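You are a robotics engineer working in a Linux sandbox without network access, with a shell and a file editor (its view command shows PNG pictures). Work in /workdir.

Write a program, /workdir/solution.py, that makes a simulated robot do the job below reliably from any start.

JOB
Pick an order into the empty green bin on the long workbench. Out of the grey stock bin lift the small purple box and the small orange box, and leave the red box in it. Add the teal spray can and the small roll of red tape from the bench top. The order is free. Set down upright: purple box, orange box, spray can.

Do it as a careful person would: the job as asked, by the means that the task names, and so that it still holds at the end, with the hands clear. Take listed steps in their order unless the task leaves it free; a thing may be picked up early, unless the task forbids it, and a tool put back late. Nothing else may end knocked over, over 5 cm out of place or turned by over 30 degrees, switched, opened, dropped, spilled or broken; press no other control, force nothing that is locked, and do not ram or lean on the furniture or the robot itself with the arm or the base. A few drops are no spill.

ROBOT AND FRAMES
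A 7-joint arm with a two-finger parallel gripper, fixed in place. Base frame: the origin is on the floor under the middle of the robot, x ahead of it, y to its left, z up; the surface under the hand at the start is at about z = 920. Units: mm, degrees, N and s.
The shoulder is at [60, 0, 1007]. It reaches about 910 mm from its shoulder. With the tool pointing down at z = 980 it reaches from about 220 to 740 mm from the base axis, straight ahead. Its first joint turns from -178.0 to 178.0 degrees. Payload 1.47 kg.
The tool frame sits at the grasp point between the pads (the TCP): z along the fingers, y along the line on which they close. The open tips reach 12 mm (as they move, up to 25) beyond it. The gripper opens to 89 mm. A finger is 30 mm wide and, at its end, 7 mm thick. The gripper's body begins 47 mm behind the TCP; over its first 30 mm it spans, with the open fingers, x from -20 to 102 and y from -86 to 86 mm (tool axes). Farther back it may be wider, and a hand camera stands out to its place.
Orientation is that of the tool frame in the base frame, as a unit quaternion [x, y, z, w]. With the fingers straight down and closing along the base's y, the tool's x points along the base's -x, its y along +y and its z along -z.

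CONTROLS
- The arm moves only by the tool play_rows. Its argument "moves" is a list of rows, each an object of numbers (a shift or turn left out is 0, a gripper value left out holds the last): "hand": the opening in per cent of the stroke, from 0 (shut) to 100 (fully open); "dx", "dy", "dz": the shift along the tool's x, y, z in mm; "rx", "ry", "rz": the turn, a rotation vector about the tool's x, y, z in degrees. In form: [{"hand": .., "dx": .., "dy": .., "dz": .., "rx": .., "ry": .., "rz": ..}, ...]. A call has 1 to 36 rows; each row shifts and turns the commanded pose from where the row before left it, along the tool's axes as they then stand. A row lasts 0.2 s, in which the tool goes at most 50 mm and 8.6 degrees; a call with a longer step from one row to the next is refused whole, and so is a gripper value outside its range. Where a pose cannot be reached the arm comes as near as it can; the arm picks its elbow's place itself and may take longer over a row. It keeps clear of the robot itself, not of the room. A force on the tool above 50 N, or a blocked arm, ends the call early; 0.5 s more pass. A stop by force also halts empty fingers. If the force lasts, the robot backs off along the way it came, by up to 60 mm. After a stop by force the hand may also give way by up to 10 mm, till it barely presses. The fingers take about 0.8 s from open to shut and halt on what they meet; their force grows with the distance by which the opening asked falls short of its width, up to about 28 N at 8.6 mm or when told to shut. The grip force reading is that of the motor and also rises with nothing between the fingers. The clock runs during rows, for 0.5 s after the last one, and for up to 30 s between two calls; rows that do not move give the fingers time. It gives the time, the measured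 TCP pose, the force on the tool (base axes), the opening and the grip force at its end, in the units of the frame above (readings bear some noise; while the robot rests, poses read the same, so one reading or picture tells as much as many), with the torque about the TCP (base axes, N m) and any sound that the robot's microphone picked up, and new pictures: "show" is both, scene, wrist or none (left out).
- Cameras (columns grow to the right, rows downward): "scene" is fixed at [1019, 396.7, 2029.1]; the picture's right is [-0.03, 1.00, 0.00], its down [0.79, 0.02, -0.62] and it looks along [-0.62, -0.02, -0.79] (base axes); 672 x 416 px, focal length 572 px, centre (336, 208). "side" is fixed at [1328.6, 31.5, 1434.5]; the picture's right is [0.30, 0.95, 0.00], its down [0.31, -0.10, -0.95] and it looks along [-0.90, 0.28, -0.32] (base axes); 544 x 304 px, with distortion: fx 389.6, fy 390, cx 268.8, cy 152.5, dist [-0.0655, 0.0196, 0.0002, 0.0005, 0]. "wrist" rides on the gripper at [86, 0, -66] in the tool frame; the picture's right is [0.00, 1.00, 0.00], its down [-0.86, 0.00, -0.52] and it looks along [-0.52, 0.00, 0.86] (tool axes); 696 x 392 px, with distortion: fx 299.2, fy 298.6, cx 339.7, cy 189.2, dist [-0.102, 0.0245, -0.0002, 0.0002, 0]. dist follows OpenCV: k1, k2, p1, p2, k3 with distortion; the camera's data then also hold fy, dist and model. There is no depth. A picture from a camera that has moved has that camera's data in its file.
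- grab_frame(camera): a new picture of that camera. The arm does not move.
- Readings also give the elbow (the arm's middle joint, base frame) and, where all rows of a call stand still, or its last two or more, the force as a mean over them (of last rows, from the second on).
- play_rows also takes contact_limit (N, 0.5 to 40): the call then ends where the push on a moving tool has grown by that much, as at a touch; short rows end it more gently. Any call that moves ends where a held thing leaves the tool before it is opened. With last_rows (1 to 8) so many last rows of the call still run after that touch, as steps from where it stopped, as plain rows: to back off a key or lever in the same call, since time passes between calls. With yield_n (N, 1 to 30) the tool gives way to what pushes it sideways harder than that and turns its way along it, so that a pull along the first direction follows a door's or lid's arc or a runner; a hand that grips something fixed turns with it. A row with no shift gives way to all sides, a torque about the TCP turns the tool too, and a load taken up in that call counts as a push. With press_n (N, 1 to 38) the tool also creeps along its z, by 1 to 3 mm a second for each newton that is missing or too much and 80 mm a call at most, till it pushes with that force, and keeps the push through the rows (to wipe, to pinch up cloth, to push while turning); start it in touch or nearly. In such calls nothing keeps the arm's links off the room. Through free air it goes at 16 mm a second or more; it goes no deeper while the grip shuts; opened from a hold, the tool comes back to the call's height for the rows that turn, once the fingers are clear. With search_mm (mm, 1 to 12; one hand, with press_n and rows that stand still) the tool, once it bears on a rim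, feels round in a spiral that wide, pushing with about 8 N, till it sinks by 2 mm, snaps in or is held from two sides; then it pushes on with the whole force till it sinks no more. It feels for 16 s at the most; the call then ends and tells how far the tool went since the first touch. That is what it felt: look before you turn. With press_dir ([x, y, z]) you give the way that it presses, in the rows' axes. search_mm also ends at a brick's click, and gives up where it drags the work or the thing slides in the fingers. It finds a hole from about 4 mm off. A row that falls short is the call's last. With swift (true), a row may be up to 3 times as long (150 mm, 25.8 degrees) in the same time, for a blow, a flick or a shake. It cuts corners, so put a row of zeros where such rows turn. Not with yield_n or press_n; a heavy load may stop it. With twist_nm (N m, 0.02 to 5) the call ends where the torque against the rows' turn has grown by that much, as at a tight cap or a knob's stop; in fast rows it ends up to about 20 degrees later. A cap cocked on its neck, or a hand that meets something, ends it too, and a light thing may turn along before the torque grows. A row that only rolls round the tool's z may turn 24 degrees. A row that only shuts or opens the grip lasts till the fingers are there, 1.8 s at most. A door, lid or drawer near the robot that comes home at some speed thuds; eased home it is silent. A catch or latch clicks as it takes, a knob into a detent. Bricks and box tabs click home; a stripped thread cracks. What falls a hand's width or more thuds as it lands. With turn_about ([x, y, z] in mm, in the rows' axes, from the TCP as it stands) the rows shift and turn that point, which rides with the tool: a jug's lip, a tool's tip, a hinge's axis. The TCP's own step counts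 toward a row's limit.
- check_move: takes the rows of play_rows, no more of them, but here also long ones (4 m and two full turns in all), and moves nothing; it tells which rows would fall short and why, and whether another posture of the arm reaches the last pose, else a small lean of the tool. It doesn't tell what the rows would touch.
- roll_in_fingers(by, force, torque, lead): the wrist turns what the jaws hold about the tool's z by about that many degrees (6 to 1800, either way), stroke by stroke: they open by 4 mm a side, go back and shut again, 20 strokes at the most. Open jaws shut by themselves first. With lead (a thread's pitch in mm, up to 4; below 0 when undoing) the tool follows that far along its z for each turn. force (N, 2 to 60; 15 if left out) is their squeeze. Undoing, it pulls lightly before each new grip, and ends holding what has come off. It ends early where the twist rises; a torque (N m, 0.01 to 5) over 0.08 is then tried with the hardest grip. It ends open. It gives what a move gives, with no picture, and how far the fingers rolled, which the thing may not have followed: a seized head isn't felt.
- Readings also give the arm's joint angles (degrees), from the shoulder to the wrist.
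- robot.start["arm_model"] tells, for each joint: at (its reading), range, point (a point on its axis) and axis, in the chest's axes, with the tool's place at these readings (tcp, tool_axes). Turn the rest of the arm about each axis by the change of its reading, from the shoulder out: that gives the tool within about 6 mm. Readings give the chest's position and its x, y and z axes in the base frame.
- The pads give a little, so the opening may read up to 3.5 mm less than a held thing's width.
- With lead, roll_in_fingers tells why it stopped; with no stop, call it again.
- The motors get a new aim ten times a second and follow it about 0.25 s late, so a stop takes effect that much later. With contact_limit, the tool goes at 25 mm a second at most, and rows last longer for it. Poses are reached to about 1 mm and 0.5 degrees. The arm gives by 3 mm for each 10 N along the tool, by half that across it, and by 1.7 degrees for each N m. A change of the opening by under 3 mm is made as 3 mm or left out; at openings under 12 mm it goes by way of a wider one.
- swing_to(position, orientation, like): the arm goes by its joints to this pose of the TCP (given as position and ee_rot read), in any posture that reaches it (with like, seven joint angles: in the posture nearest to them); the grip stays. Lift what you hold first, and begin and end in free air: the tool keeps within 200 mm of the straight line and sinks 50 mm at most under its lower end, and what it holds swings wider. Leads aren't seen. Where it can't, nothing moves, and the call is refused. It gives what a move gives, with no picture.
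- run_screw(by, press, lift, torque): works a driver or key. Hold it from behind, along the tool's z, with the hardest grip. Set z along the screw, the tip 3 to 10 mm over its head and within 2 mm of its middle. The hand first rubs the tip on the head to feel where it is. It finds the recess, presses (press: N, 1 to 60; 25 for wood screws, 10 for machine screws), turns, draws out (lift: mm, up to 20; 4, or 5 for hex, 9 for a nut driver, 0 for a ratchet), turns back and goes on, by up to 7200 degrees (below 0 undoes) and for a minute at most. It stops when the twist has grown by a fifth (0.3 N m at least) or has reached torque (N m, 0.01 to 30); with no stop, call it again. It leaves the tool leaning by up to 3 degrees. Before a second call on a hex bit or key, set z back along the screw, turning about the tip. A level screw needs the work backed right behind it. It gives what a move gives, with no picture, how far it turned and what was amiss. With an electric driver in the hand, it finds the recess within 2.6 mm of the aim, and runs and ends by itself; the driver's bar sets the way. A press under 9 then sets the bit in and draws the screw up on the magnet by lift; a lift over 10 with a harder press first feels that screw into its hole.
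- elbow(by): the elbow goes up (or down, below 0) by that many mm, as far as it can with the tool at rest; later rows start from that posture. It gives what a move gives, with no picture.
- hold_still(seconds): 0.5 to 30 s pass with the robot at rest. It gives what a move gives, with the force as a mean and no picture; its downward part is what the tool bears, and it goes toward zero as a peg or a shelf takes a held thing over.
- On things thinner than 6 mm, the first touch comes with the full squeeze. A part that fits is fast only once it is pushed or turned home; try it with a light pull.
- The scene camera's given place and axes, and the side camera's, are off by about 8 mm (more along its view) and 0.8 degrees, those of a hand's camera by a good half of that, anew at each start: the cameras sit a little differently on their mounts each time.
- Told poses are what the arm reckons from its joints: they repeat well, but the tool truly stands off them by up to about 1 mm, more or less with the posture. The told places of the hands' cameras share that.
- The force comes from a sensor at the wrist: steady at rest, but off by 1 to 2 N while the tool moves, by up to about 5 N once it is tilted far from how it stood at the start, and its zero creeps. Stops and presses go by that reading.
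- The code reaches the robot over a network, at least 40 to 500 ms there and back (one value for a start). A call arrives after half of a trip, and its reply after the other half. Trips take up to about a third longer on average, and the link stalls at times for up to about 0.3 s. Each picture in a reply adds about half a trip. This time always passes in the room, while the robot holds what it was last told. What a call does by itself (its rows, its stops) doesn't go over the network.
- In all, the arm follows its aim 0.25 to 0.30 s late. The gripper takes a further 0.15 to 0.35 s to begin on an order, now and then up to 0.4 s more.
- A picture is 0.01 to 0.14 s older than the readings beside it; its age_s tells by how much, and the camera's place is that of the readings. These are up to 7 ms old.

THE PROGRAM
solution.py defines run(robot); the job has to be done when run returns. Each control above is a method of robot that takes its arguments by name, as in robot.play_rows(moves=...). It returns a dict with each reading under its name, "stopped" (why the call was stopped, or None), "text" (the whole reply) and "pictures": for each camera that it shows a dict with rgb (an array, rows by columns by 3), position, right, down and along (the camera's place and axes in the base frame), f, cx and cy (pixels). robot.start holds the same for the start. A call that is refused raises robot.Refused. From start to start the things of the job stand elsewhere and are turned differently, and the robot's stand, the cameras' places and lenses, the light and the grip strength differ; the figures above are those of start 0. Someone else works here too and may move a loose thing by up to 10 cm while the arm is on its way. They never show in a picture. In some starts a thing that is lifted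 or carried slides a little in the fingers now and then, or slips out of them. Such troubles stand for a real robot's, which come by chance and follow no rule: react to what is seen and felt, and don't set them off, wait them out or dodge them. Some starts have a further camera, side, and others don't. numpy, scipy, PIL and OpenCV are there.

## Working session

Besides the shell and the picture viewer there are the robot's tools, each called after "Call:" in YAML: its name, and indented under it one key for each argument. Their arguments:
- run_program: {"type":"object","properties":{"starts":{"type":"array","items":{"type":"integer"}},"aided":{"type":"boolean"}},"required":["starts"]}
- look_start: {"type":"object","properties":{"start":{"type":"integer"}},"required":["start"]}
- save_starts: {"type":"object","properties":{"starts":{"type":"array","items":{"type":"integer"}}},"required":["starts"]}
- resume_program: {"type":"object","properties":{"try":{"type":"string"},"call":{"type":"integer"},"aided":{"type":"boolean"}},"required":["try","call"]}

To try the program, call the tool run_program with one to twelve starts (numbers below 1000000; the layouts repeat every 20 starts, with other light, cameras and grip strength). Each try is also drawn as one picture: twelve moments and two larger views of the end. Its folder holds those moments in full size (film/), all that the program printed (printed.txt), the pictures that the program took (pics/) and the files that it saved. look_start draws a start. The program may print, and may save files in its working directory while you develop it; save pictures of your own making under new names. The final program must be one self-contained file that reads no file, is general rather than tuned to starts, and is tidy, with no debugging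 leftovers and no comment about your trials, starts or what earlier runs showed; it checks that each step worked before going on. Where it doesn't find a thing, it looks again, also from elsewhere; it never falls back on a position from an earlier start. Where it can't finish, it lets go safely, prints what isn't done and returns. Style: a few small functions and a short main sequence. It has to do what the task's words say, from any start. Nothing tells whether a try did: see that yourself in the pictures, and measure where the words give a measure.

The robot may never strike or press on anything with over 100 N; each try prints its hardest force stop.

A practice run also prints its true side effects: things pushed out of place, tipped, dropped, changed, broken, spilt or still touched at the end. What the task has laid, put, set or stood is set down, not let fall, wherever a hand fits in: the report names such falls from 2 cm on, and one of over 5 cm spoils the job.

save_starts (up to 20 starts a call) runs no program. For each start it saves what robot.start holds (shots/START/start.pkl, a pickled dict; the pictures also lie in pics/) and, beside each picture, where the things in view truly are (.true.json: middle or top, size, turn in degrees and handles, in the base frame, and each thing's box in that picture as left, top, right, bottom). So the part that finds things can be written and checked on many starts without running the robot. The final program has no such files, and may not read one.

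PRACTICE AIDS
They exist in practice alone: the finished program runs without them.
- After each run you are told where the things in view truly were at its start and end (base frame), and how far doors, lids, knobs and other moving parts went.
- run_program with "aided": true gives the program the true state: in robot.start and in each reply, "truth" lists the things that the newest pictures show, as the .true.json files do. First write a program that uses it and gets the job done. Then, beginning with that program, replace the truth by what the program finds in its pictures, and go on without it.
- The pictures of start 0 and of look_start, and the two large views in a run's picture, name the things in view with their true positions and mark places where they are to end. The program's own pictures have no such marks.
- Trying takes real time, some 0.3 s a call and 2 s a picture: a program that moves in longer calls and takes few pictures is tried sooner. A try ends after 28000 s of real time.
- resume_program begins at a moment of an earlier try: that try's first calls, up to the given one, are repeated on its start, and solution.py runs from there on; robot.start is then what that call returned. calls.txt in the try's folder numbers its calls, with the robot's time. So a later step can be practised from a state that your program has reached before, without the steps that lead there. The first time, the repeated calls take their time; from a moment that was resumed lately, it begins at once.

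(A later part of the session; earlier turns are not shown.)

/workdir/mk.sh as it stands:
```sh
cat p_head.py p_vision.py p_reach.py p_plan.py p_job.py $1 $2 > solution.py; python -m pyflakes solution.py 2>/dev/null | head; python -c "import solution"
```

```bash
cd /workdir && cat p_job.py
```

```text
# ---------------------------------------------------------------- moving and looking

class Setback(Exception):
    """A step did not work out."""


class Arm:
    """The robot's controls, in terms of tool poses."""

    def __init__(self, robot):
        self.robot, self.reply, self.load = robot, robot.start, None

    @property
    def pose(self):
        _, closing, fingers = Rotation.from_quat(self.reply["ee_rot"]).as_matrix().T
        heading = direction(closing) + 90
        return np.r_[self.reply["position"], heading, np.degrees(np.arctan2(fingers @ level(heading), -fingers[2]))]

    def is_holding(self, load):
        return abs(self.reply["gripper_width"] - grip_width(load)) < 8

    def rows(self, poses):
        places = np.vstack([self.reply["position"], poses[:, :3]])
        turns = Rotation.from_matrix([Rotation.from_quat(self.reply["ee_rot"]).as_matrix(), *axes(poses)])
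        back = turns[:-1].inv()
        steps = np.c_[back.apply(np.diff(places, axis=0)), (back * turns[1:]).as_rotvec(degrees=True)]
        return [dict(zip(("dx", "dy", "dz", "rx", "ry", "rz"), map(float, step))) for step in steps]

    def call(self, control, **arguments):
        try:
            return getattr(self.robot, control)(**arguments)
        except self.robot.Refused as refusal:
            raise Setback(str(refusal)) from refusal

    def can_follow(self, *legs):
        poses = np.vstack(legs)
        some = poses[np.linspace(0, len(poses) - 1, min(len(poses), 36)).round().astype(int)]
        return "would fall short" not in self.call("check_move", moves=self.rows(some))["text"]

    def follow(self, poses, **guard):
        """Moves through the poses. With a contact limit it may stop at a touch, and tells whether it did."""
        for part in np.array_split(poses, len(poses) // 35 + 1):
            self.reply = self.call("play_rows", moves=self.rows(part) + [{"dx": 0.0}], **guard)
            if self.load and self.reply["gripper_width"] < grip_width(self.load) - 8:
                raise Setback("it slipped out of the hand")
            if self.reply["stopped"] and "contact_limit" in guard:
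                return True
            if self.reply["stopped"] or apart(self.pose, part[-1]) > 15:
                raise Setback(self.reply["stopped"] or "the arm fell short")
        return False

    def grip(self, width):
        self.reply = self.call("play_rows", moves=[{"hand": min(width / OPENING, 1) * 100.0}, {"dx": 0.0}])

    def picture(self, camera="wrist"):
        return self.call("grab_frame", camera=camera)["pictures"][camera]


class Scout(Arm):
    """The arm, with what it has seen of the bench."""

    def __init__(self, robot):
        super().__init__(robot)
        self.bench, self.glances, self.lost = Bench(), [], set()
        self.mount, self.cast = np.zeros(6), np.ones(3)

    def view(self):
        return View(self.picture(), self.mount, self.cast, self.bench.bins())

    def route(self, goal, hover, *further):
        """The best way to a height over the goal that the arm can follow, and on through further poses."""
        ways = self.bench.routes(self.pose, goal, hover, self.load)
        return next((legs for legs in ways if self.can_follow(*legs, *further)), None)

    def travel(self, legs):
        if not legs:
            raise Setback("there is no way there")
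        for leg in legs:
            if apart(leg[-1], self.pose) > 2:
                self.follow(leg)
            sag = elbow(self.pose)[2] - self.reply["elbow"][2]
            if sag > 35 or elbow(legs[-1][-1])[2] < RIM + 120:
                self.reply = self.call("elbow", by=200)

    def unbend(self):
        """Swings a wrist that is bent backward into its usual posture, in the free air over the bench."""
        if self.reply["joint angles"][5] < 0:
            pose = viewpoint(station(min(bearing(self.pose), 70)))
            with suppress(Setback):
                self.travel(self.route(np.r_[pose[:3], self.pose[3:]], 0))
                self.reply = self.call("swing_to", position=pose[:3].tolist(),
                                       orientation=Rotation.from_matrix(axes(pose)).as_quat().tolist(),
                                       like=[float(pose[3]), 0, 0, 90, 0, 90, 0])

    def look_at(self, spot, twist=0, farthest=540, steps=np.zeros((0, 3))):
        """Views of a spot on the bench from high above, and from these steps aside (in the tool's axes)."""
        self.unbend()
        twists = np.arange(-60, 91, 30)
        poses = np.array([viewpoint(np.r_[spot[:2], BENCH], t, farthest) for t in twists])
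        gaps = self.bench.gaps(poses, hand_balls(OPENING))
        for pose in poses[np.argsort(abs(twists - twist) / 6 - np.minimum(gaps, 40))]:
            stops = within_reach(pose + np.c_[steps @ axes(pose).T, np.zeros((len(steps), 2))])
            if legs := self.route(pose, 0, stops):
                self.travel(legs)
                views = [self.view()]
                for stop in stops:
                    self.follow(between(self.pose, stop))
                    views.append(self.view())
                return views
        raise Setback("there is no way to a viewpoint")

    def survey(self):
        """Glances along the bench, and works out from that how the hand's camera is mounted and shows colours."""
        pictures = [self.picture()]
        for angle, twist in ((85, -30), (45, 0), (0, 60)):
            with suppress(Setback):
                pictures.append(self.look_at(station(angle), twist)[0].picture)
        self.mount, self.cast = calibrate(pictures), colour_cast(pictures)
        self.glances = [View(picture, self.mount, self.cast) for picture in pictures]

    def likely_spots(self, name):
        """Yields where a thing was last, where any camera seems to show it, and then spots all along the bench."""
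        if name in self.bench.things:
            yield self.bench.things[name].centre
        fixed = [self.picture(camera) for camera in self.robot.start["pictures"] if camera != "wrist"]
        views = self.glances + [View(picture, cast=colour_cast([picture])) for picture in fixed]
        found = [find([view], name, rests(name)[:3]) for view in views]
        yield from (t.centre for t in sorted(filter(None, found), key=lambda t: -t.score) if t.score > 0.3)
        yield from map(station, range(-50, 111, 40))

    def scan(self, spot, name):
        """Takes in the clutter round a spot, this thing, and those not yet known; tells whether it saw this one."""
        steps = 35 * np.array([[0, 1, 0], [0, -1, 0], [-0.86, 0, -0.52], [0.86, 0, 0.52]])
        views = self.look_at(spot, 0, 400 if name == "spray can" else 540, steps)
        known = self.bench.things
        wanted = [other for other in KINDS if other == name or other not in known]
        found = [recognise(views, other, other in known and other in ORDER) for other in wanted]
        found = [t for t in found if t and (t.name == name or np.linalg.norm((t.centre - spot)[:2]) < 180)]
        self.bench.update(found, stereo_points(views))
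        return any(thing.name == name for thing in found)

    def seek(self, name):
        """Scans one likely spot after the other for a thing; tells whether it found it."""
        tried = []
        for spot in self.likely_spots(name):
            if 200 < radius(spot) < 1000 and all(np.linalg.norm((spot - old)[:2]) > 100 for old in tried):
                tried.append(spot)
                with suppress(Setback):
                    if self.scan(spot, name):
                        self.lost.discard(name)
                        return True
        self.lost.add(name)
        return False

    def refresh(self, view):
        """Brings up to date what lies near the middle of this view; returns the names of what it shows clearly."""
        middle = view.on_plane(view.lens[:2, 2], BENCH)[0]
        near = [thing for thing in self.bench.things.values() if np.linalg.norm((thing.centre - middle)[:2]) < 200]
        seen = [track(view, thing) for thing in near if not (self.load and thing.name == self.load.name)]
        seen = [thing for thing in seen if thing and thing.score > 0.5]
        self.bench.update(seen)
        return [thing.name for thing in seen]

    def review(self, name):
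        """Looks at a thing from above, and seeks it if it is not clearly where it was; tells whether it saw it."""
        last = self.bench.things.get(name)
        with suppress(Setback):
            seen = last and name not in self.lost and name in self.refresh(self.look_at(last.centre)[0])
            if seen and np.linalg.norm(self.bench.things[name].centre - last.centre) < 10:
                return True
        return self.seek(name)


# ---------------------------------------------------------------- handling

class Picker(Scout):
    """Takes things to the green bin."""

    def __init__(self, robot):
        super().__init__(robot)
        self.placed, self.missed_at, self.as_gripped = set(), [], None

    def choose_grasp(self, thing):
        """The grasp that, with the place it leads to, costs least, and the cost of the easiest grasp."""
        best, easiest, worst, tried = None, np.inf, 150, set()
        for cost, grasp in self.bench.grasps(thing):
            load = thing.in_hand(grasp)
            hold = tuple(np.r_[load.centre / 10, load.axes[:, 2] * 20, grasp[4]].round())
            if cost > worst - 1:
                break
            if hold not in tried:
                more, _ = next(self.bench.places(load, grasp, worst - cost), (np.inf, None))
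                if cost + more < worst:
                    if not self.route(grasp, 100, grasp):
                        continue
                    best, easiest, worst = grasp, min(easiest, cost), cost + more
                tried.add(hold)
        return best, easiest

    def close_look(self, thing):
        """The thing as seen from close by; as last scanned if it is hidden, or was missed here and found again."""
        view = self.view()
        if view.hides(thing.centre + UP * thing.height / 2, thing.name):
            return thing
        seen = track(view, thing)
        if seen or any(np.linalg.norm(thing.centre - spot) < 10 for spot in self.missed_at):
            return seen or thing
        self.missed_at.append(thing.centre)
        self.lost.add(thing.name)
        raise Setback("it is no longer there")

    def approach(self, thing, pose, width):
        """Goes down to a pose on a thing, correcting it by two close looks; returns the thing as seen last."""
        top = thing.centre[2] + thing.height / 2
        entry = max(top + 25 - pose[2], 0)
        self.grip(width)
        self.travel(self.route(pose, entry + 60))
        for height in (entry + 5, 0):
            seen = self.close_look(thing)
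            self.bench.update([seen])
            if seen.distance(thing.balls()[:, :3]).max() > 9:
                raise Setback("it has moved")
            pose, thing = pose + np.r_[seen.centre - thing.centre, 0, 0], seen
            self.lower(pose, height, top)
        return thing

    def lower(self, pose, height, top):
        """Lowers the hand to a height over the pose. Where a finger lands on a thing's top, it steps that way."""
        closing = axes(pose)[:, 1]
        for _ in range(4):
            untouched = np.array(self.reply["moment"])
            if not self.follow(climb(pose, self.pose[2] - pose[2], height, 4), contact_limit=5):
                return
            step = np.r_[2.5 * closing, 0, 0] * np.sign((self.reply["moment"] - untouched) @ np.cross(closing, UP))
            self.follow(climb(self.pose, 0, 4))
            if self.pose[2] < top + 2:
                return
            self.follow(between(self.pose, raised(self.pose + step, 2)))
            pose = pose + step
        raise Setback("the hand touched something on its way down")

    def drag(self, thing, worst):
        """Slides a thing under the fingertips to where a grasp costs less; tells whether there was a way to."""
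        for pose, shift in self.bench.drags(thing, worst):
            if self.route(pose, 100, pose, pose + np.r_[shift, 0, 0]):
                thing = self.approach(thing, raised(pose, 6), PRESS_WIDTH)
                if not self.follow(climb(self.pose, 0, -20, 2), contact_limit=4):
                    raise Setback("the fingertips did not find it")
                steps = np.linspace(self.pose, self.pose + np.r_[shift, 0, 0], 34)[1:]
                self.follow(steps, press_n=12, press_dir=[float(v) for v in -axes(pose)[2]])
                self.bench.update([replace(thing, centre=thing.centre + shift)])
                return True
        return False

    def pick(self, thing, grasp):
        width = open_width(thing.in_hand(grasp))
        load = self.approach(thing, grasp, width).in_hand(self.pose).squared(1)
        unloaded = self.reply["force"][2]
        self.grip(0)
        if not self.is_holding(load):
            self.grip(width)
            self.lost.add(thing.name)
            raise Setback("the grip missed")
        self.load = self.as_gripped = replace(load, centre=load.centre * [1, 0, 1])
        self.placed.discard(thing.name)
        self.follow(climb(self.pose, 0, 25, 8))
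        if unloaded - self.reply["force"][2] > 7:
            raise Setback("it is caught on something")
        if self.check_load(self.view()) > 12:
            raise Setback("it slid in the fingers")

    def check_load(self, view):
        """Sees, and tells, how far the load has slid since it was gripped."""
        thing = self.as_gripped.carried(self.pose)
        drop = slide(view, thing, self.pose)
        self.load = replace(thing, centre=thing.centre - drop * UP).in_hand(self.pose)
        return drop

    def set_down(self, place):
        """Lowers the load and lets go if it touches down as low as it should; tells whether it did."""
        self.follow(between(self.pose, raised(place, HOVER)))
        touched = (self.follow(climb(place, HOVER, 20, 5), contact_limit=8)
                   or self.follow(climb(place, 20, -40, 2), contact_limit=5))
        expected = self.load.carried(place).centre
        if self.pose[2] > place[2] + 8:
            self.check_load(self.view())
        early = self.load.carried(self.pose).centre[2] - expected[2]
        if not touched or early > (12 if self.bench.in_bin(expected) else 35):
            self.follow(climb(place, self.pose[2] - place[2], HOVER))
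            return False
        (self.placed if self.bench.in_bin(expected) else self.bench.parked).add(self.load.name)
        self.release()
        return True

    def release(self):
        load, self.load = self.load, None
        thing = load.carried(self.pose)
        self.bench.update([replace(thing, centre=np.r_[thing.centre[:2], BENCH + thing.height / 2])])
        self.grip(open_width(load))

    def deliver(self):
        """Carries the load over its place, looks, and sets it down there; after two misses, on the bench top."""
        misses = 0
        for _ in range(8):
            for _, place in itertools.islice(self.bench.places(self.load, self.pose, bin_allowed=misses < 2), 12):
                if legs := self.route(place, HOVER, place):
                    break
            else:
                break
            if apart(self.pose, raised(place, HOVER)) > 30:
                self.travel(legs)
            elif self.set_down(place):
                if misses:
                    self.review("green bin")
                return
            else:
                misses += 1
            view = self.view()
            self.check_load(view)
            self.refresh(view)
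        raise Setback("it could not be set down")

    def let_go(self, origin):
        """After a setback: puts the load back where it was taken, unless it has fallen."""
        self.lost.add(self.load.name)
        if self.is_holding(self.load):
            with suppress(Setback):
                if apart(self.pose, origin) > 45:
                    self.travel(self.route(origin, HOVER))
                    self.follow(climb(origin, HOVER, 40, 5), contact_limit=8)
            with suppress(Setback):
                self.follow(climb(self.pose, 0, BENCH + 25 - self.pose[2], 3), contact_limit=5)
        self.release()

    def move_on(self, thing):
        """Takes a thing one step nearer to standing in the green bin; tells whether there was a way to."""
        self.unbend()
        grasp, cost = self.choose_grasp(thing)
        if cost > 30 and thing.height < 100 and self.drag(thing, cost - 10):
            return True
        if grasp is None:
            self.lost.add(thing.name)
            return False
        try:
            self.pick(thing, grasp)
            self.deliver()
        finally:
            if self.load:
                self.let_go(grasp)
        return True

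    def is_done(self, name):
        return name in self.placed - self.lost and any(
            thing.name == name and not turns_needed(thing.shape, thing.axes[2]) for thing in self.bench.contents())

    def bring(self, name):
        """Works on a thing until it is seen to stand in the green bin."""
        for _ in range(9):
            try:
                if not self.review(name) or self.is_done(name) or not self.move_on(self.bench.things[name]):
                    return
            except Setback as setback:
                print(f"{name}: {setback}")


def station(angle):
    return np.r_[SHOULDER[:2] + 480 * level(angle)[:2], BENCH]


def run(robot):
    picker = Picker(robot)
    picker.survey()
    for name in ("green bin", "red box", *ORDER):
        if name not in picker.bench.things:
            picker.seek(name)
    if "green bin" in picker.bench.things:
        for name in 2 * ORDER:  # the second round checks that it all still holds
            picker.bring(name)
        with suppress(Setback):
            picker.look_at(picker.bench.things["green bin"].centre)
    for name in ORDER:
        if not picker.is_done(name):
            print(f"Not done: the {name} has not been set down in the green bin.")
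```

```bash
cd /workdir && cat d_exp7.py d_spy.py && sh mk.sh d_exp7.py d_spy.py
```

```text
# dev only: print the arm's posture while a load is turned
_follow=Arm.follow
def _f(s,poses,**g):
    try: return _follow(s,poses,**g)
    finally:
        if s.load and s.pose[4]>40: print('      arm',s.robot.n,s.pose,'elbow',s.reply['elbow'],'model',elbow(s.pose),'wrist',wrist(s.pose),'j',s.reply['joint angles'],'F',s.reply['force'],s.reply['stopped'])
Arm.follow=_f
_unbend=Scout.unbend
def _u(s):
    q=s.reply['joint angles']; _unbend(s)
    if q[5]<0: print('      arm unbend',s.robot.n,q,'->',s.reply['joint angles'],s.pose)
Scout.unbend=_u


# ---- dev only
import pickle, io, contextlib, time, traceback
np.set_printoptions(precision=1, suppress=True, linewidth=170)
LOG=[];MOUNT=[];TRUE={};TAG=['start']
NAMES={'rivets box':'purple','wall anchors box':'orange','roofing nails box':'red','starting fluid spray can':'can','electrical tape roll':'tape','green parts bin':'green'}
class Spy:
    def __init__(s,robot):
        s.robot=robot; s.start=robot.start; s.Refused=robot.Refused; s.n=0; s.last=0; s.take(robot.start)
    def __getattr__(s,name):
        def call(**k):
            s.n+=1; r=getattr(s.robot,name)(**k)
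            if name=='check_move':
                if 'would fall' in r['text']: print('   check',r['text'][r['text'].find('('):][:110].replace('\n','|'))
            else: s.take(r)
            return r
        return call
    def take(s,r):
        if 'position' in r:
            s.r=r; a=Arm(s); a.reply=r; d=np.array(r['elbow'])-elbow(a.pose)
            if d[2]<-35 and not r.get('pictures') and s.n-getattr(s,'last',0)>8: s.last=s.n; print('   elbow',s.n,d,a.pose,r['joint angles'])
        for t in r.get('truth',[]):
            n=NAMES.get(t['name'],t['name']); c=np.array(t.get('centre',t.get('top')))
            if n=='parts bin':
                g=[x for x in r['truth'] if x['name']=='green parts bin']
                if g and np.hypot(*(np.array(g[0]['top'])-c)[:2])<30: continue
                if not g and 'green' in TRUE and np.hypot(*(TRUE['green'][0]-c)[:2])<120: continue
                n='grey'
            if n=='green': c=c+[0,0,57]
            if n in TRUE and 'friction' not in n and 'caster' not in n and 'masking' not in n and np.linalg.norm(TRUE[n][0]-c)>3 and s.r['finger_force']<10: print('   !! moved',n,TRUE[n],'->',c,t.get('yaw'),t.get('tilt'),'t',s.r['t'],'tcp',s.r['position'])
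            TRUE[n]=(c,t.get('yaw',0),t.get('tilt',0))
        ex=[l for l in r['text'].split('\n') if l.split(':')[0] not in ('hardest press of base, trunk or arm so far','stops so far','t','position','ee_rot','force','mean force','moment','gripper_width','finger_force','joint angles','elbow',"joints allow a turn about the tool's z of",'chest position','chest axes','taken')]
        if ex and s.n and ('as much as was asked' not in r['text'] or TAG[0].startswith('approach')): print('   TEXT call',s.n,'t',s.r['t'],'|'.join(ex)[:230],s.r['position'],'F',s.r['force'],'M',s.r['moment'],'w',s.r['gripper_width'])
        for cam,pic in r.get('pictures',{}).items():
            d={k:v for k,v in pic.items() if k!='rgb'}; d['png']=cv2.imencode('.png',pic['rgb'])[1]
            LOG.append(dict(mount=MOUNT[0].mount if MOUNT else None,tag=TAG[0],n=s.n,cam=cam,pic=d,true=dict(TRUE),p=np.array(s.r['position']),R=Rotation.from_quat(s.r['ee_rot']).as_matrix(),w=s.r['gripper_width']))
SHORT={'purple box':'purple','orange box':'orange','red box':'red','spray can':'can','tape':'tape','green bin':'green','grey bin':'grey'}
def err(t,frame=None):
    if t is None: return 'None'
    n=SHORT[t.name]; o=f'{n} s{t.score:.2f} up{t.axes[2].round(2).tolist()}'
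    if n not in TRUE: return o+f' at {t.centre}'
    c,yaw,tilt=TRUE[n]; d=t.centre-c
    if frame is not None: d=d@frame
    o+=f' err {d}'
    if t.shape in('box','bin') and not tilt: o+=f' dyaw {wrap(2*(direction(t.axes[:,0])-yaw))/2:.1f}'
    return o+(f' tilt {tilt}' if tilt else '')
def spy_fn(name,show):
    f=globals()[name]
    def g(*a,**k):
        r=f(*a,**k); print('     ',name,show(r,*a)); return r
    globals()[name]=g
def spy_method(name,show=None,tag=None):
    f=getattr(Picker,name)
    def g(s,*a,**k):
        if tag: TAG[0]=name+'_'+tag(s,*a)
        t0=time.process_time(); r=f(s,*a,**k)
        if show: print('  ',name,f'#{s.robot.n} t{s.reply["t"]:.0f} cpu{time.process_time()-t0:.0f}',show(s,r,*a))
        return r
    setattr(Picker,name,g)
spy_fn('recognise',lambda r,v,n,m:err(r) if r else n+' None'); spy_fn('track',lambda r,v,t:err(r) if r else t.name+' None')
rp=lambda p:'None' if p is None else f'{p} r{radius(p):.0f} roll{wrap(p[3]-bearing(p)):.0f}'
spy_method('survey',lambda s,r:s.mount,lambda s:MOUNT.append(s) or '')
spy_method('scan',lambda s,r,spot,n:f'{n} {spot} {r}',lambda s,spot,n:SHORT[n])
spy_method('review',None,lambda s,n:SHORT[n])
spy_method('choose_grasp',lambda s,r,t:f'{t.name} {rp(r[0])} cost {r[1]:.1f} depth {t.centre[2]+t.height/2-r[0][2] if r[0] is not None else 0:.0f}')
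BENCHES=[]
def keep(s,t):
    BENCHES.append(dict(n=s.robot.n,things={k:vars(v) for k,v in s.bench.things.items()},top=s.bench.top.astype('f4'),clutter=s.bench.clutter.astype('f4'),pose=s.pose)); return SHORT[t.name]
spy_method('move_on',None,keep)
spy_method('approach',None,lambda s,t,*a:SHORT[t.name])
spy_method('drag',lambda s,r,t,w:f'{r} {s.pose}')
spy_method('pick',lambda s,r,*a:f'w {s.reply["gripper_width"]} F {s.reply["force"]} joints {s.reply["joint angles"]}')
spy_method('check_load',lambda s,r,v:f'drop {r} {s.load.centre} '+err(s.load.carried(s.pose),axes(s.pose)))
_travel=Picker.travel
def travel(s,legs):
    if legs and s.load: print(f'   carry from z{s.pose[2]:.0f} at z{legs[1][0][2]:.0f} to z{legs[2][-1][2]:.0f} rows',[len(l) for l in legs])
    return _travel(s,legs)
Picker.travel=travel
spy_method('deliver',None,lambda s:SHORT[s.load.name])
spy_method('set_down',lambda s,r,p:f'{r} {rp(p)} dz {s.pose[2]-p[2]:.1f} uv {s.bench.things["green bin"].local(p[:3])[:2]}')
spy_method('let_go',lambda s,r,o:s.pose)
_run=run
def run(robot):
    buf=io.StringIO(); t0=time.process_time()
    try:
        with contextlib.redirect_stdout(buf):
            try: _run(Spy(robot))
            except Exception: traceback.print_exc(file=buf); raise
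    finally:
        pickle.dump(LOG,open('log.pkl','wb')); pickle.dump(BENCHES,open('bench.pkl','wb')); open('out.txt','w').write(buf.getvalue()+f'cpu {time.process_time()-t0:.0f}\n')
        print('\n'.join(l for l in buf.getvalue().split('\n') if l and not l.startswith(' '))[-500:])
```

Call:
run_program:
  starts: [302,322,282,262]
  aided: true

```text
start 302: the program ran to its end; ended at 640 s after 352 calls; force stops 0; side effects: none; picture: runs/051_start302/film.png
truly, at the start (base frame, mm): rivets box middle [99.0, 495.0, 965.0], turned -135.0 degrees; green parts bin top [435.0, 94.0, 923.0], turned 40.0 degrees; wall anchors box middle [0.0, 594.0, 965.0], turned -135.0 degrees; starting fluid spray can middle [659.0, 561.0, 953.0], turned 148.0 degrees; electrical tape roll middle [163.0, 349.0, 929.0], turned -123.0 degrees; parts bin middle [435.0, 94.0, 980.0], turned 40.0 degrees; spirit level middle [692.0, 54.0, 946.0], turned -41.0 degrees
truly, at the end (base frame, mm): rivets box middle [363.0, 124.0, 965.0], turned -140.0 degrees; green parts bin top [435.0, 94.0, 923.0], turned 40.0 degrees; wall anchors box middle [453.0, 17.0, 965.0], turned -140.0 degrees; starting fluid spray can middle [471.0, 125.0, 1023.0], turned 104.0 degrees; electrical tape roll middle [415.0, 77.0, 932.0], turned -159.0 degrees; parts bin middle [435.0, 94.0, 980.0], turned 40.0 degrees
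tape: it slipped out of the hand
tape: it slipped out of the hand
tape: it slipped out of the hand

start 322: the program ran to its end; ended at 408 s after 270 calls; force stops 0; side effects: none; picture: runs/051_start322/film.png
truly, at the start (base frame, mm): rivets box middle [99.0, 495.0, 965.0], turned -135.0 degrees; green parts bin top [435.0, 94.0, 923.0], turned 40.0 degrees; wall anchors box middle [0.0, 594.0, 965.0], turned -135.0 degrees; starting fluid spray can middle [659.0, 561.0, 953.0], turned 148.0 degrees; electrical tape roll middle [163.0, 349.0, 929.0], turned -123.0 degrees; parts bin middle [78.0, 573.0, 980.0], turned -135.0 degrees; roofing nails box middle [113.0, 608.0, 965.0], turned -135.0 degrees; duct tape roll middle [352.0, 706.0, 1211.0], turned -45.0 degrees; friction tape roll middle [385.0, 738.0, 1211.0], turned -45.0 degrees; emery cloth roll middle [417.0, 771.0, 1211.0], turned -45.0 degrees; quart varnish can middle [465.0, 681.0, 981.0], turned -17.0 degrees; quart floor paint can middle [553.0, 585.0, 981.0], turned 21.0 degrees; quart trim enamel can middle [367.0, 769.0, 981.0], turned -44.0 degrees
truly, at the end (base frame, mm): rivets box middle [363.0, 126.0, 965.0], turned -140.0 degrees; green parts bin top [435.0, 94.0, 923.0], turned 40.0 degrees; wall anchors box middle [453.0, 18.0, 965.0], turned -140.0 degrees; starting fluid spray can middle [472.0, 127.0, 1023.0], turned 103.0 degrees; electrical tape roll middle [414.0, 76.0, 932.0], turned 179.0 degrees; parts bin middle [435.0, 94.0, 980.0], turned 40.0 degrees

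start 282: the program ran to its end; ended at 476 s after 306 calls; force stops 0; side effects: none; picture: runs/051_start282/film.png
truly, at the start (base frame, mm): rivets box middle [99.0, 495.0, 965.0], turned -135.0 degrees; green parts bin top [435.0, 94.0, 923.0], turned 40.0 degrees; wall anchors box middle [0.0, 594.0, 965.0], turned -135.0 degrees; starting fluid spray can middle [659.0, 561.0, 953.0], turned 148.0 degrees; electrical tape roll middle [163.0, 349.0, 929.0], turned -123.0 degrees; parts bin middle [78.0, 573.0, 980.0], turned -135.0 degrees; roofing nails box middle [113.0, 608.0, 965.0], turned -135.0 degrees; duct tape roll middle [352.0, 706.0, 1211.0], turned -45.0 degrees; friction tape roll middle [385.0, 738.0, 1211.0], turned -45.0 degrees
truly, at the end (base frame, mm): rivets box middle [363.0, 123.0, 965.0], turned -140.0 degrees; green parts bin top [435.0, 94.0, 923.0], turned 40.0 degrees; wall anchors box middle [454.0, 15.0, 965.0], turned -140.0 degrees; starting fluid spray can middle [473.0, 125.0, 1023.0], turned 111.0 degrees; electrical tape roll middle [416.0, 76.0, 932.0], turned -177.0 degrees; parts bin middle [435.0, 94.0, 980.0], turned 40.0 degrees
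tape: it is no longer there

start 262: the program ran to its end; ended at 435 s after 261 calls; force stops 0; side effects: none; picture: runs/051_start262/film.png
truly, at the start (base frame, mm): rivets box middle [99.0, 495.0, 965.0], turned -135.0 degrees; green parts bin top [435.0, 94.0, 923.0], turned 40.0 degrees; wall anchors box middle [0.0, 594.0, 965.0], turned -135.0 degrees; starting fluid spray can middle [660.0, 561.0, 953.0], turned 148.0 degrees; electrical tape roll middle [163.0, 349.0, 929.0], turned -123.0 degrees; parts bin middle [78.0, 573.0, 980.0], turned -135.0 degrees; duct tape roll middle [352.0, 706.0, 1211.0], turned -45.0 degrees; roofing nails box middle [113.0, 608.0, 965.0], turned -135.0 degrees; friction tape roll middle [385.0, 738.0, 1211.0], turned -45.0 degrees; parts bin middle [435.0, 94.0, 980.0], turned 40.0 degrees; quart floor paint can middle [553.0, 585.0, 981.0], turned 21.0 degrees; quart varnish can middle [465.0, 681.0, 981.0], turned -17.0 degrees; emery cloth roll middle [417.0, 771.0, 1211.0], turned -45.0 degrees; quart trim enamel can middle [368.0, 769.0, 981.0], turned -44.0 degrees; marking spray can middle [684.0, 429.0, 1020.0], turned 42.0 degrees
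truly, at the end (base frame, mm): rivets box middle [362.0, 125.0, 965.0], turned -140.0 degrees; green parts bin top [435.0, 94.0, 923.0], turned 40.0 degrees; wall anchors box middle [453.0, 17.0, 965.0], turned -140.0 degrees; starting fluid spray can middle [471.0, 125.0, 1023.0], turned 103.0 degrees; electrical tape roll middle [415.0, 78.0, 932.0], turned 179.0 degrees; parts bin middle [435.0, 94.0, 980.0], turned 40.0 degrees
```

```bash
cd /workdir && sh mk.sh && grep -c leant runs/051*/out.txt; grep -h '!! moved green' runs/051*/out.txt; for s in 302 322 282 262; do echo == $s; grep -E 'choose_grasp|check_load|set_down|let_go|drag|unbend|!! moved' runs/051_start$s/out.txt | cut -c1-190 | tail -22; done
```

```text
runs/051_start262/out.txt:0
runs/051_start282/out.txt:0
runs/051_start302/out.txt:0
runs/051_start322/out.txt:0
== 302
   check_load #180 t304 cpu0 drop 0.0 [ 0.3  0.  13.9] tape s0.70 up[-0.0, -0.0, 1.0] err [ 0.9 -0.  -0.2]
   set_down #185 t320 cpu0 True [414.7  77.1 946.4   9.9  -0. ] r363 roll-2 dz 0.4 uv [28.3 -0.2]
   choose_grasp #196 t338 cpu2 purple box [ 98.8 496.7 997.   45.4   0. ] r498 roll-40 cost 15.8 depth 11
   check_load #208 t362 cpu0 drop 4.0 [ 0.3  0.  36.1] purple s0.76 up[0.0, 0.0, 1.0] err [ 1.7 -0.3  2.9] dyaw 0.6
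   check_load #213 t372 cpu0 drop 4.0 [ 0.3  0.  36.1] purple s0.76 up[0.0, 0.0, 1.0] err [ 1.8 -0.7  2.8] dyaw 0.6
   set_down #218 t387 cpu0 True [ 364.2  125.3 1001.6   39.8    0. ] r329 roll17 dz -3.1 uv [ 36.3 -70. ]
   choose_grasp #229 t404 cpu2 orange box [ -0.1 595.7 997.   45.7   0. ] r599 roll-50 cost 15.8 depth 11
   check_load #241 t429 cpu0 drop 2.0 [-0.2  0.  32.8] orange s0.75 up[-0.0, 0.0, 1.0] err [2.2 0.4 1.3] dyaw 0.5
   check_load #246 t441 cpu0 drop 2.0 [-0.2 -0.  32.8] orange s0.75 up[-0.0, 0.0, 1.0] err [2.5 0.3 1.3] dyaw -0.0
   set_down #251 t456 cpu0 True [454.1  18.4 998.3  40.   -0.1] r395 roll37 dz -1.2 uv [35.7 70. ]
   choose_grasp #261 t472 cpu0 spray can None cost inf depth 0
   !! moved can (array([661., 561., 952.]), 148.0, 90) -> [539. 351. 952.] 148.0 90 t 500.3 tcp [495.1, 282.0, 1012.7]
   drag #273 t500 cpu1 True [ 495.1  282.  1012.7   40.    31.2]
   choose_grasp #280 t508 cpu2 spray can [539.9 353.7 951.   58.1 -10. ] r596 roll22 cost 2.7 depth 35
   check_load #292 t536 cpu0 drop 0 [-0.6  0.  -1.7] can s0.44 up[1.0, 0.0, 0.0] err [ 0.5 -0.1 -1. ] tilt 90
   check_load #297 t545 cpu0 drop 0 [-0.6 -0.  -1.7] can s0.44 up[-0.0, -0.0, 1.0] err [ 0.8 -0.7 -1.5]
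   set_down #302 t560 cpu0 True [ 351.3  441.3 1020.3   45.    80. ] r529 roll-12 dz 0.3 uv [-157.6 -319.8]
      arm unbend 307 [49.7, 10.3, 20.4, 150.7, 27.9, -64.0, -12.6] -> [54.7, -22.4, 1.3, 97.4, 0.7, 73.8, -0.6] [ 302.6  367.4 1289.4   56.5   31.2]
   choose_grasp #311 t573 cpu1 spray can [ 350.3  442.3 1085.    56.7    0. ] r529 roll0 cost 2.4 depth 35
   check_load #323 t595 cpu0 drop 0.0 [ 1.  -0.  64.4] can s0.53 up[-0.0, 0.0, 1.0] err [ 3.5 -0.8 -0.4] tilt 1
   check_load #328 t604 cpu0 drop 0 [ 1.  -0.  64.4] can s0.53 up[-0.0, 0.0, 1.0] err [ 3.5 -0.3 -0.7]
   set_down #333 t619 cpu0 True [ 473.3  126.3 1087.4   10.7   -0.2] r432 roll-6 dz 0.7 uv [-47.4  -0.4]
== 322
   check_load #88 t122 cpu0 drop 0.0 [ 0.   0.  13.3] tape s0.78 up[-0.0, 0.0, 1.0] err [-0.5 -0.7 -1. ]
   check_load #93 t129 cpu0 drop 0.0 [ 0.   0.  13.3] tape s0.78 up[0.0, -0.0, 1.0] err [-0.3  0.1 -0.5] tilt 1
   set_down #98 t142 cpu0 True [413.5  76.2 945.8 369.9  -0.2] r362 roll-2 dz 0.5 uv [-28.  -0.]
   choose_grasp #109 t157 cpu2 purple box [ 96.8 495.  997.   45.2   0. ] r496 roll-41 cost 15.9 depth 11
   check_load #121 t177 cpu0 drop 2.0 [ 0.1  0.  33. ] purple s0.76 up[0.01, 0.0, 1.0] err [-0.6 -0.6  2. ] dyaw 0.3
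   check_load #126 t185 cpu0 drop 2.0 [ 0.1 -0.  33. ] purple s0.76 up[0.01, 0.0, 1.0] err [-0.4 -0.3  1.7] dyaw -0.3
   set_down #131 t198 cpu0 True [362.5 124.8 998.5  39.8  -0.1] r327 roll17 dz -1.4 uv [-36.1  70. ]
   choose_grasp #142 t213 cpu2 orange box [ -1.8 594.1 997.   44.8   0. ] r597 roll-51 cost 15.8 depth 11
   check_load #154 t233 cpu0 drop 2.0 [-0.9 -0.  33.9] orange s0.78 up[0.0, 0.0, 1.0] err [-0.6 -0.4  1.4] dyaw -0.2
   check_load #159 t244 cpu0 drop 0.0 [-0.9 -0.  31.9] orange s0.78 up[0.0, 0.0, 1.0] err [-0.1 -0.7  0.1] dyaw -0.3
   set_down #164 t257 cpu0 True [452.9  17.9 997.4  39.8   0.3] r393 roll37 dz 0.3 uv [-35.2 -70. ]
   choose_grasp #173 t270 cpu0 spray can None cost inf depth 0
   !! moved can (array([661., 561., 952.]), 148.0, 90) -> [537. 353. 952.] 148.0 90 t 293.3 tcp [493.6, 281.9, 1012.8]
   drag #185 t293 cpu1 True [ 493.6  281.9 1012.8   30.1   25.9]
   choose_grasp #192 t299 cpu3 spray can [537.3 355.3 951.   58.1 -10. ] r595 roll21 cost 2.6 depth 35
   check_load #204 t323 cpu0 drop 0 [-1.2  0.  -1.9] can s0.42 up[1.0, 0.0, -0.0] err [-2.1 -0.5 -1.5] tilt 90
   check_load #209 t331 cpu0 drop 0 [-1.2  0.  -1.9] can s0.42 up[-0.01, -0.0, 1.0] err [-1.9 -0.2 -1. ]
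   set_down #214 t344 cpu0 True [ 351.5  441.5 1020.9   45.    80.4] r529 roll-12 dz -2.0 uv [158.8 319.7]
   choose_grasp #220 t351 cpu1 spray can [ 348.   440.7 1085.    56.8    0. ] r526 roll0 cost 2.4 depth 35
   check_load #232 t369 cpu0 drop 0 [-0.5 -0.  64.1] can s0.63 up[0.0, 0.0, 1.0] err [ 0.3  0.1 -0.4] tilt 1
   check_load #237 t376 cpu0 drop 0 [-0.5  0.  64.1] can s0.63 up[-0.0, -0.0, 1.0] err [ 1.4  0.5 -0.2]
   set_down #242 t389 cpu0 True [ 473.   126.  1087.1  370.1    0.3] r432 roll-7 dz -0.1 uv [48.2 -0.1]
== 282
   set_down #119 t181 cpu0 True [415.3  75.7 946.2   9.9   0. ] r363 roll-2 dz 0.5 uv [27.8  0.1]
   choose_grasp #130 t196 cpu2 purple box [ 98.8 494.8 997.   45.2   0. ] r496 roll-40 cost 15.7 depth 11
   check_load #142 t217 cpu0 drop 0.0 [ 0.2 -0.  31.3] purple s0.76 up[-0.0, 0.0, 1.0] err [ 0.1 -0.1 -0.5] tilt 1
   check_load #147 t226 cpu0 drop 0.0 [ 0.2  0.  31.3] purple s0.76 up[-0.0, -0.0, 1.0] err [ 0.4 -0.1 -0.1] dyaw -0.0
   check_load #152 t237 cpu0 drop 10.0 [ 0.2  0.  41.3] purple s0.76 up[-0.0, 0.0, 1.0] err [ 1.7 -0.3 -0.3] dyaw -0.0
   set_down #153 t238 cpu0 True [363.7 124.  996.8  39.8  -0. ] r328 roll18 dz 9.8 uv [ 36.2 -70. ]
   choose_grasp #164 t254 cpu2 orange box [  0.2 593.7 997.   44.9   0. ] r597 roll-51 cost 15.8 depth 11
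   check_load #176 t275 cpu0 drop 0.0 [ 0.3 -0.  30.7] orange s0.76 up[-0.0, 0.0, 1.0] err [-0.2 -0.4 -0.5] dyaw 0.0
   check_load #181 t286 cpu0 drop 12.0 [ 0.4 -0.  42.7] orange s0.76 up[-0.0, -0.0, 1.0] err [ 0.5 -0.4  2.4] dyaw -0.3
   check_load #186 t292 cpu0 drop 12.0 [ 0.4  0.  42.7] orange s0.76 up[-0.0, 0.0, 1.0] err [ 1.1 -0.5  2.6] dyaw 0.5
   set_down #191 t307 cpu0 True [ 453.6   16.3 1008.2   39.8   -0.3] r394 roll37 dz -2.0 uv [36.2 70. ]
   choose_grasp #200 t319 cpu0 spray can None cost inf depth 0
   !! moved can (array([661., 561., 952.]), 148.0, 90) -> [538. 353. 952.] 148.0 90 t 343.5 tcp [495.6, 281.0, 1013.0]
   drag #212 t344 cpu1 True [ 495.6  281.  1013.    30.2   26. ]
   choose_grasp #219 t350 cpu3 spray can [540.4 354.  951.   58.3 -10. ] r597 roll22 cost 2.7 depth 35
   check_load #231 t374 cpu0 drop 0 [-1.1  0.  -3. ] can s0.47 up[1.0, 0.0, -0.0] err [-2.  -0.1 -1.4] tilt 90
   check_load #236 t382 cpu0 drop 0 [-1.1  0.  -3. ] can s0.47 up[-0.01, -0.0, 1.0] err [-2.2 -0.1 -0.6]
   set_down #241 t396 cpu0 True [ 352.2  442.2 1020.5   45.    80.2] r530 roll-12 dz 3.2 uv [-158.  -322.3]
   choose_grasp #247 t403 cpu1 spray can [ 350.2  441.1 1085.    56.7    0. ] r528 roll0 cost 2.4 depth 35
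   check_load #259 t422 cpu0 drop 0 [-0.3 -0.  64.8] can s0.64 up[0.0, 0.0, 1.0] err [1.2 1.1 0.1] tilt 1
   check_load #264 t429 cpu0 drop 0.0 [-0.3 -0.  64.8] can s0.64 up[0.0, -0.0, 1.0] err [ 1.7 -0.1 -1.7]
   set_down #269 t442 cpu0 True [ 474.1  124.8 1087.8    9.8    0.4] r432 roll-7 dz 2.2 uv [-47.8  -0.1]
== 262
   check_load #88 t133 cpu0 drop 0.0 [ 0.1 -0.  13.6] tape s0.78 up[0.0, 0.0, 1.0] err [ 1.1 -0.6 -0.1]
   check_load #93 t140 cpu0 drop 0.0 [ 0.1 -0.  13.6] tape s0.78 up[0.0, -0.01, 1.0] err [ 0.8  0.3 -0.3] tilt 1
   set_down #98 t155 cpu0 True [416.1  77.6 946.1 369.9  -0.2] r364 roll-2 dz 0.4 uv [-28.   0.]
   choose_grasp #109 t170 cpu2 purple box [100.1 497.2 997.   45.2   0. ] r499 roll-40 cost 15.9 depth 11
   check_load #121 t192 cpu0 drop 0.0 [-0.2 -0.  32.4] purple s0.70 up[0.0, -0.0, 1.0] err [1.8 0.  0.2] dyaw 0.2
   check_load #126 t200 cpu0 drop 2.0 [-0.2  0.  34.4] purple s0.70 up[0.0, -0.0, 1.0] err [ 2.2 -0.6  1.6] dyaw 0.2
   set_down #131 t214 cpu0 True [364.5 126.2 999.9  39.9  -0.1] r330 roll17 dz -2.1 uv [-35.7  70. ]
   choose_grasp #142 t230 cpu2 orange box [  0.9 595.8 997.   45.3   0. ] r599 roll-50 cost 15.6 depth 11
   check_load #154 t252 cpu0 drop 2.0 [ 0.6 -0.  33.7] orange s0.71 up[-0.0, 0.0, 1.0] err [2.4 0.3 2. ] dyaw 0.4
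   check_load #159 t262 cpu0 drop 2.0 [ 0.6  0.  33.7] orange s0.71 up[0.0, 0.0, 1.0] err [ 2.6 -0.2  1.8] dyaw 0.5
   set_down #164 t277 cpu0 True [454.   18.4 999.2  39.8  -0.3] r394 roll37 dz -1.7 uv [-36.4 -70. ]
   choose_grasp #173 t290 cpu0 spray can None cost inf depth 0
   !! moved can (array([661., 560., 952.]), 148.0, 90) -> [536. 350. 952.] 147.0 90 t 314.9 tcp [493.7, 280.9, 1013.1]
   drag #184 t315 cpu1 True [ 493.7  280.9 1013.1   29.7   26. ]
   choose_grasp #191 t321 cpu3 spray can [539.1 353.4 951.   57.2 -10. ] r595 roll21 cost 2.6 depth 35
   check_load #203 t346 cpu0 drop 0 [-1.   0.  -2.1] can s0.51 up[1.0, 0.0, 0.0] err [-0.7  0.7 -0.6] tilt 90
   check_load #208 t355 cpu0 drop 0 [-1.   0.  -2.1] can s0.51 up[-0.01, -0.0, 1.0] err [-0.3  0.8 -0.5]
   set_down #213 t369 cpu0 True [ 351.6  441.6 1020.6   45.    79.9] r529 roll-12 dz 0.2 uv [155.7 320.5]
   choose_grasp #219 t376 cpu1 spray can [ 350.2  441.5 1085.    56.7    0. ] r528 roll0 cost 2.4 depth 35
   check_load #231 t396 cpu0 drop 0.0 [-0.2 -0.  63.9] can s0.61 up[-0.0, -0.0, 1.0] err [ 3.5 -0.5 -0.1] tilt 1
   check_load #236 t403 cpu0 drop 0 [-0.2 -0.  63.9] can s0.61 up[-0.0, -0.0, 1.0] err [ 2.8 -0.5 -0. ]
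   set_down #241 t417 cpu0 True [ 474.3  126.5 1086.9  369.8    0.1] r433 roll-7 dz 0.9 uv [48.1 -0.1]
```

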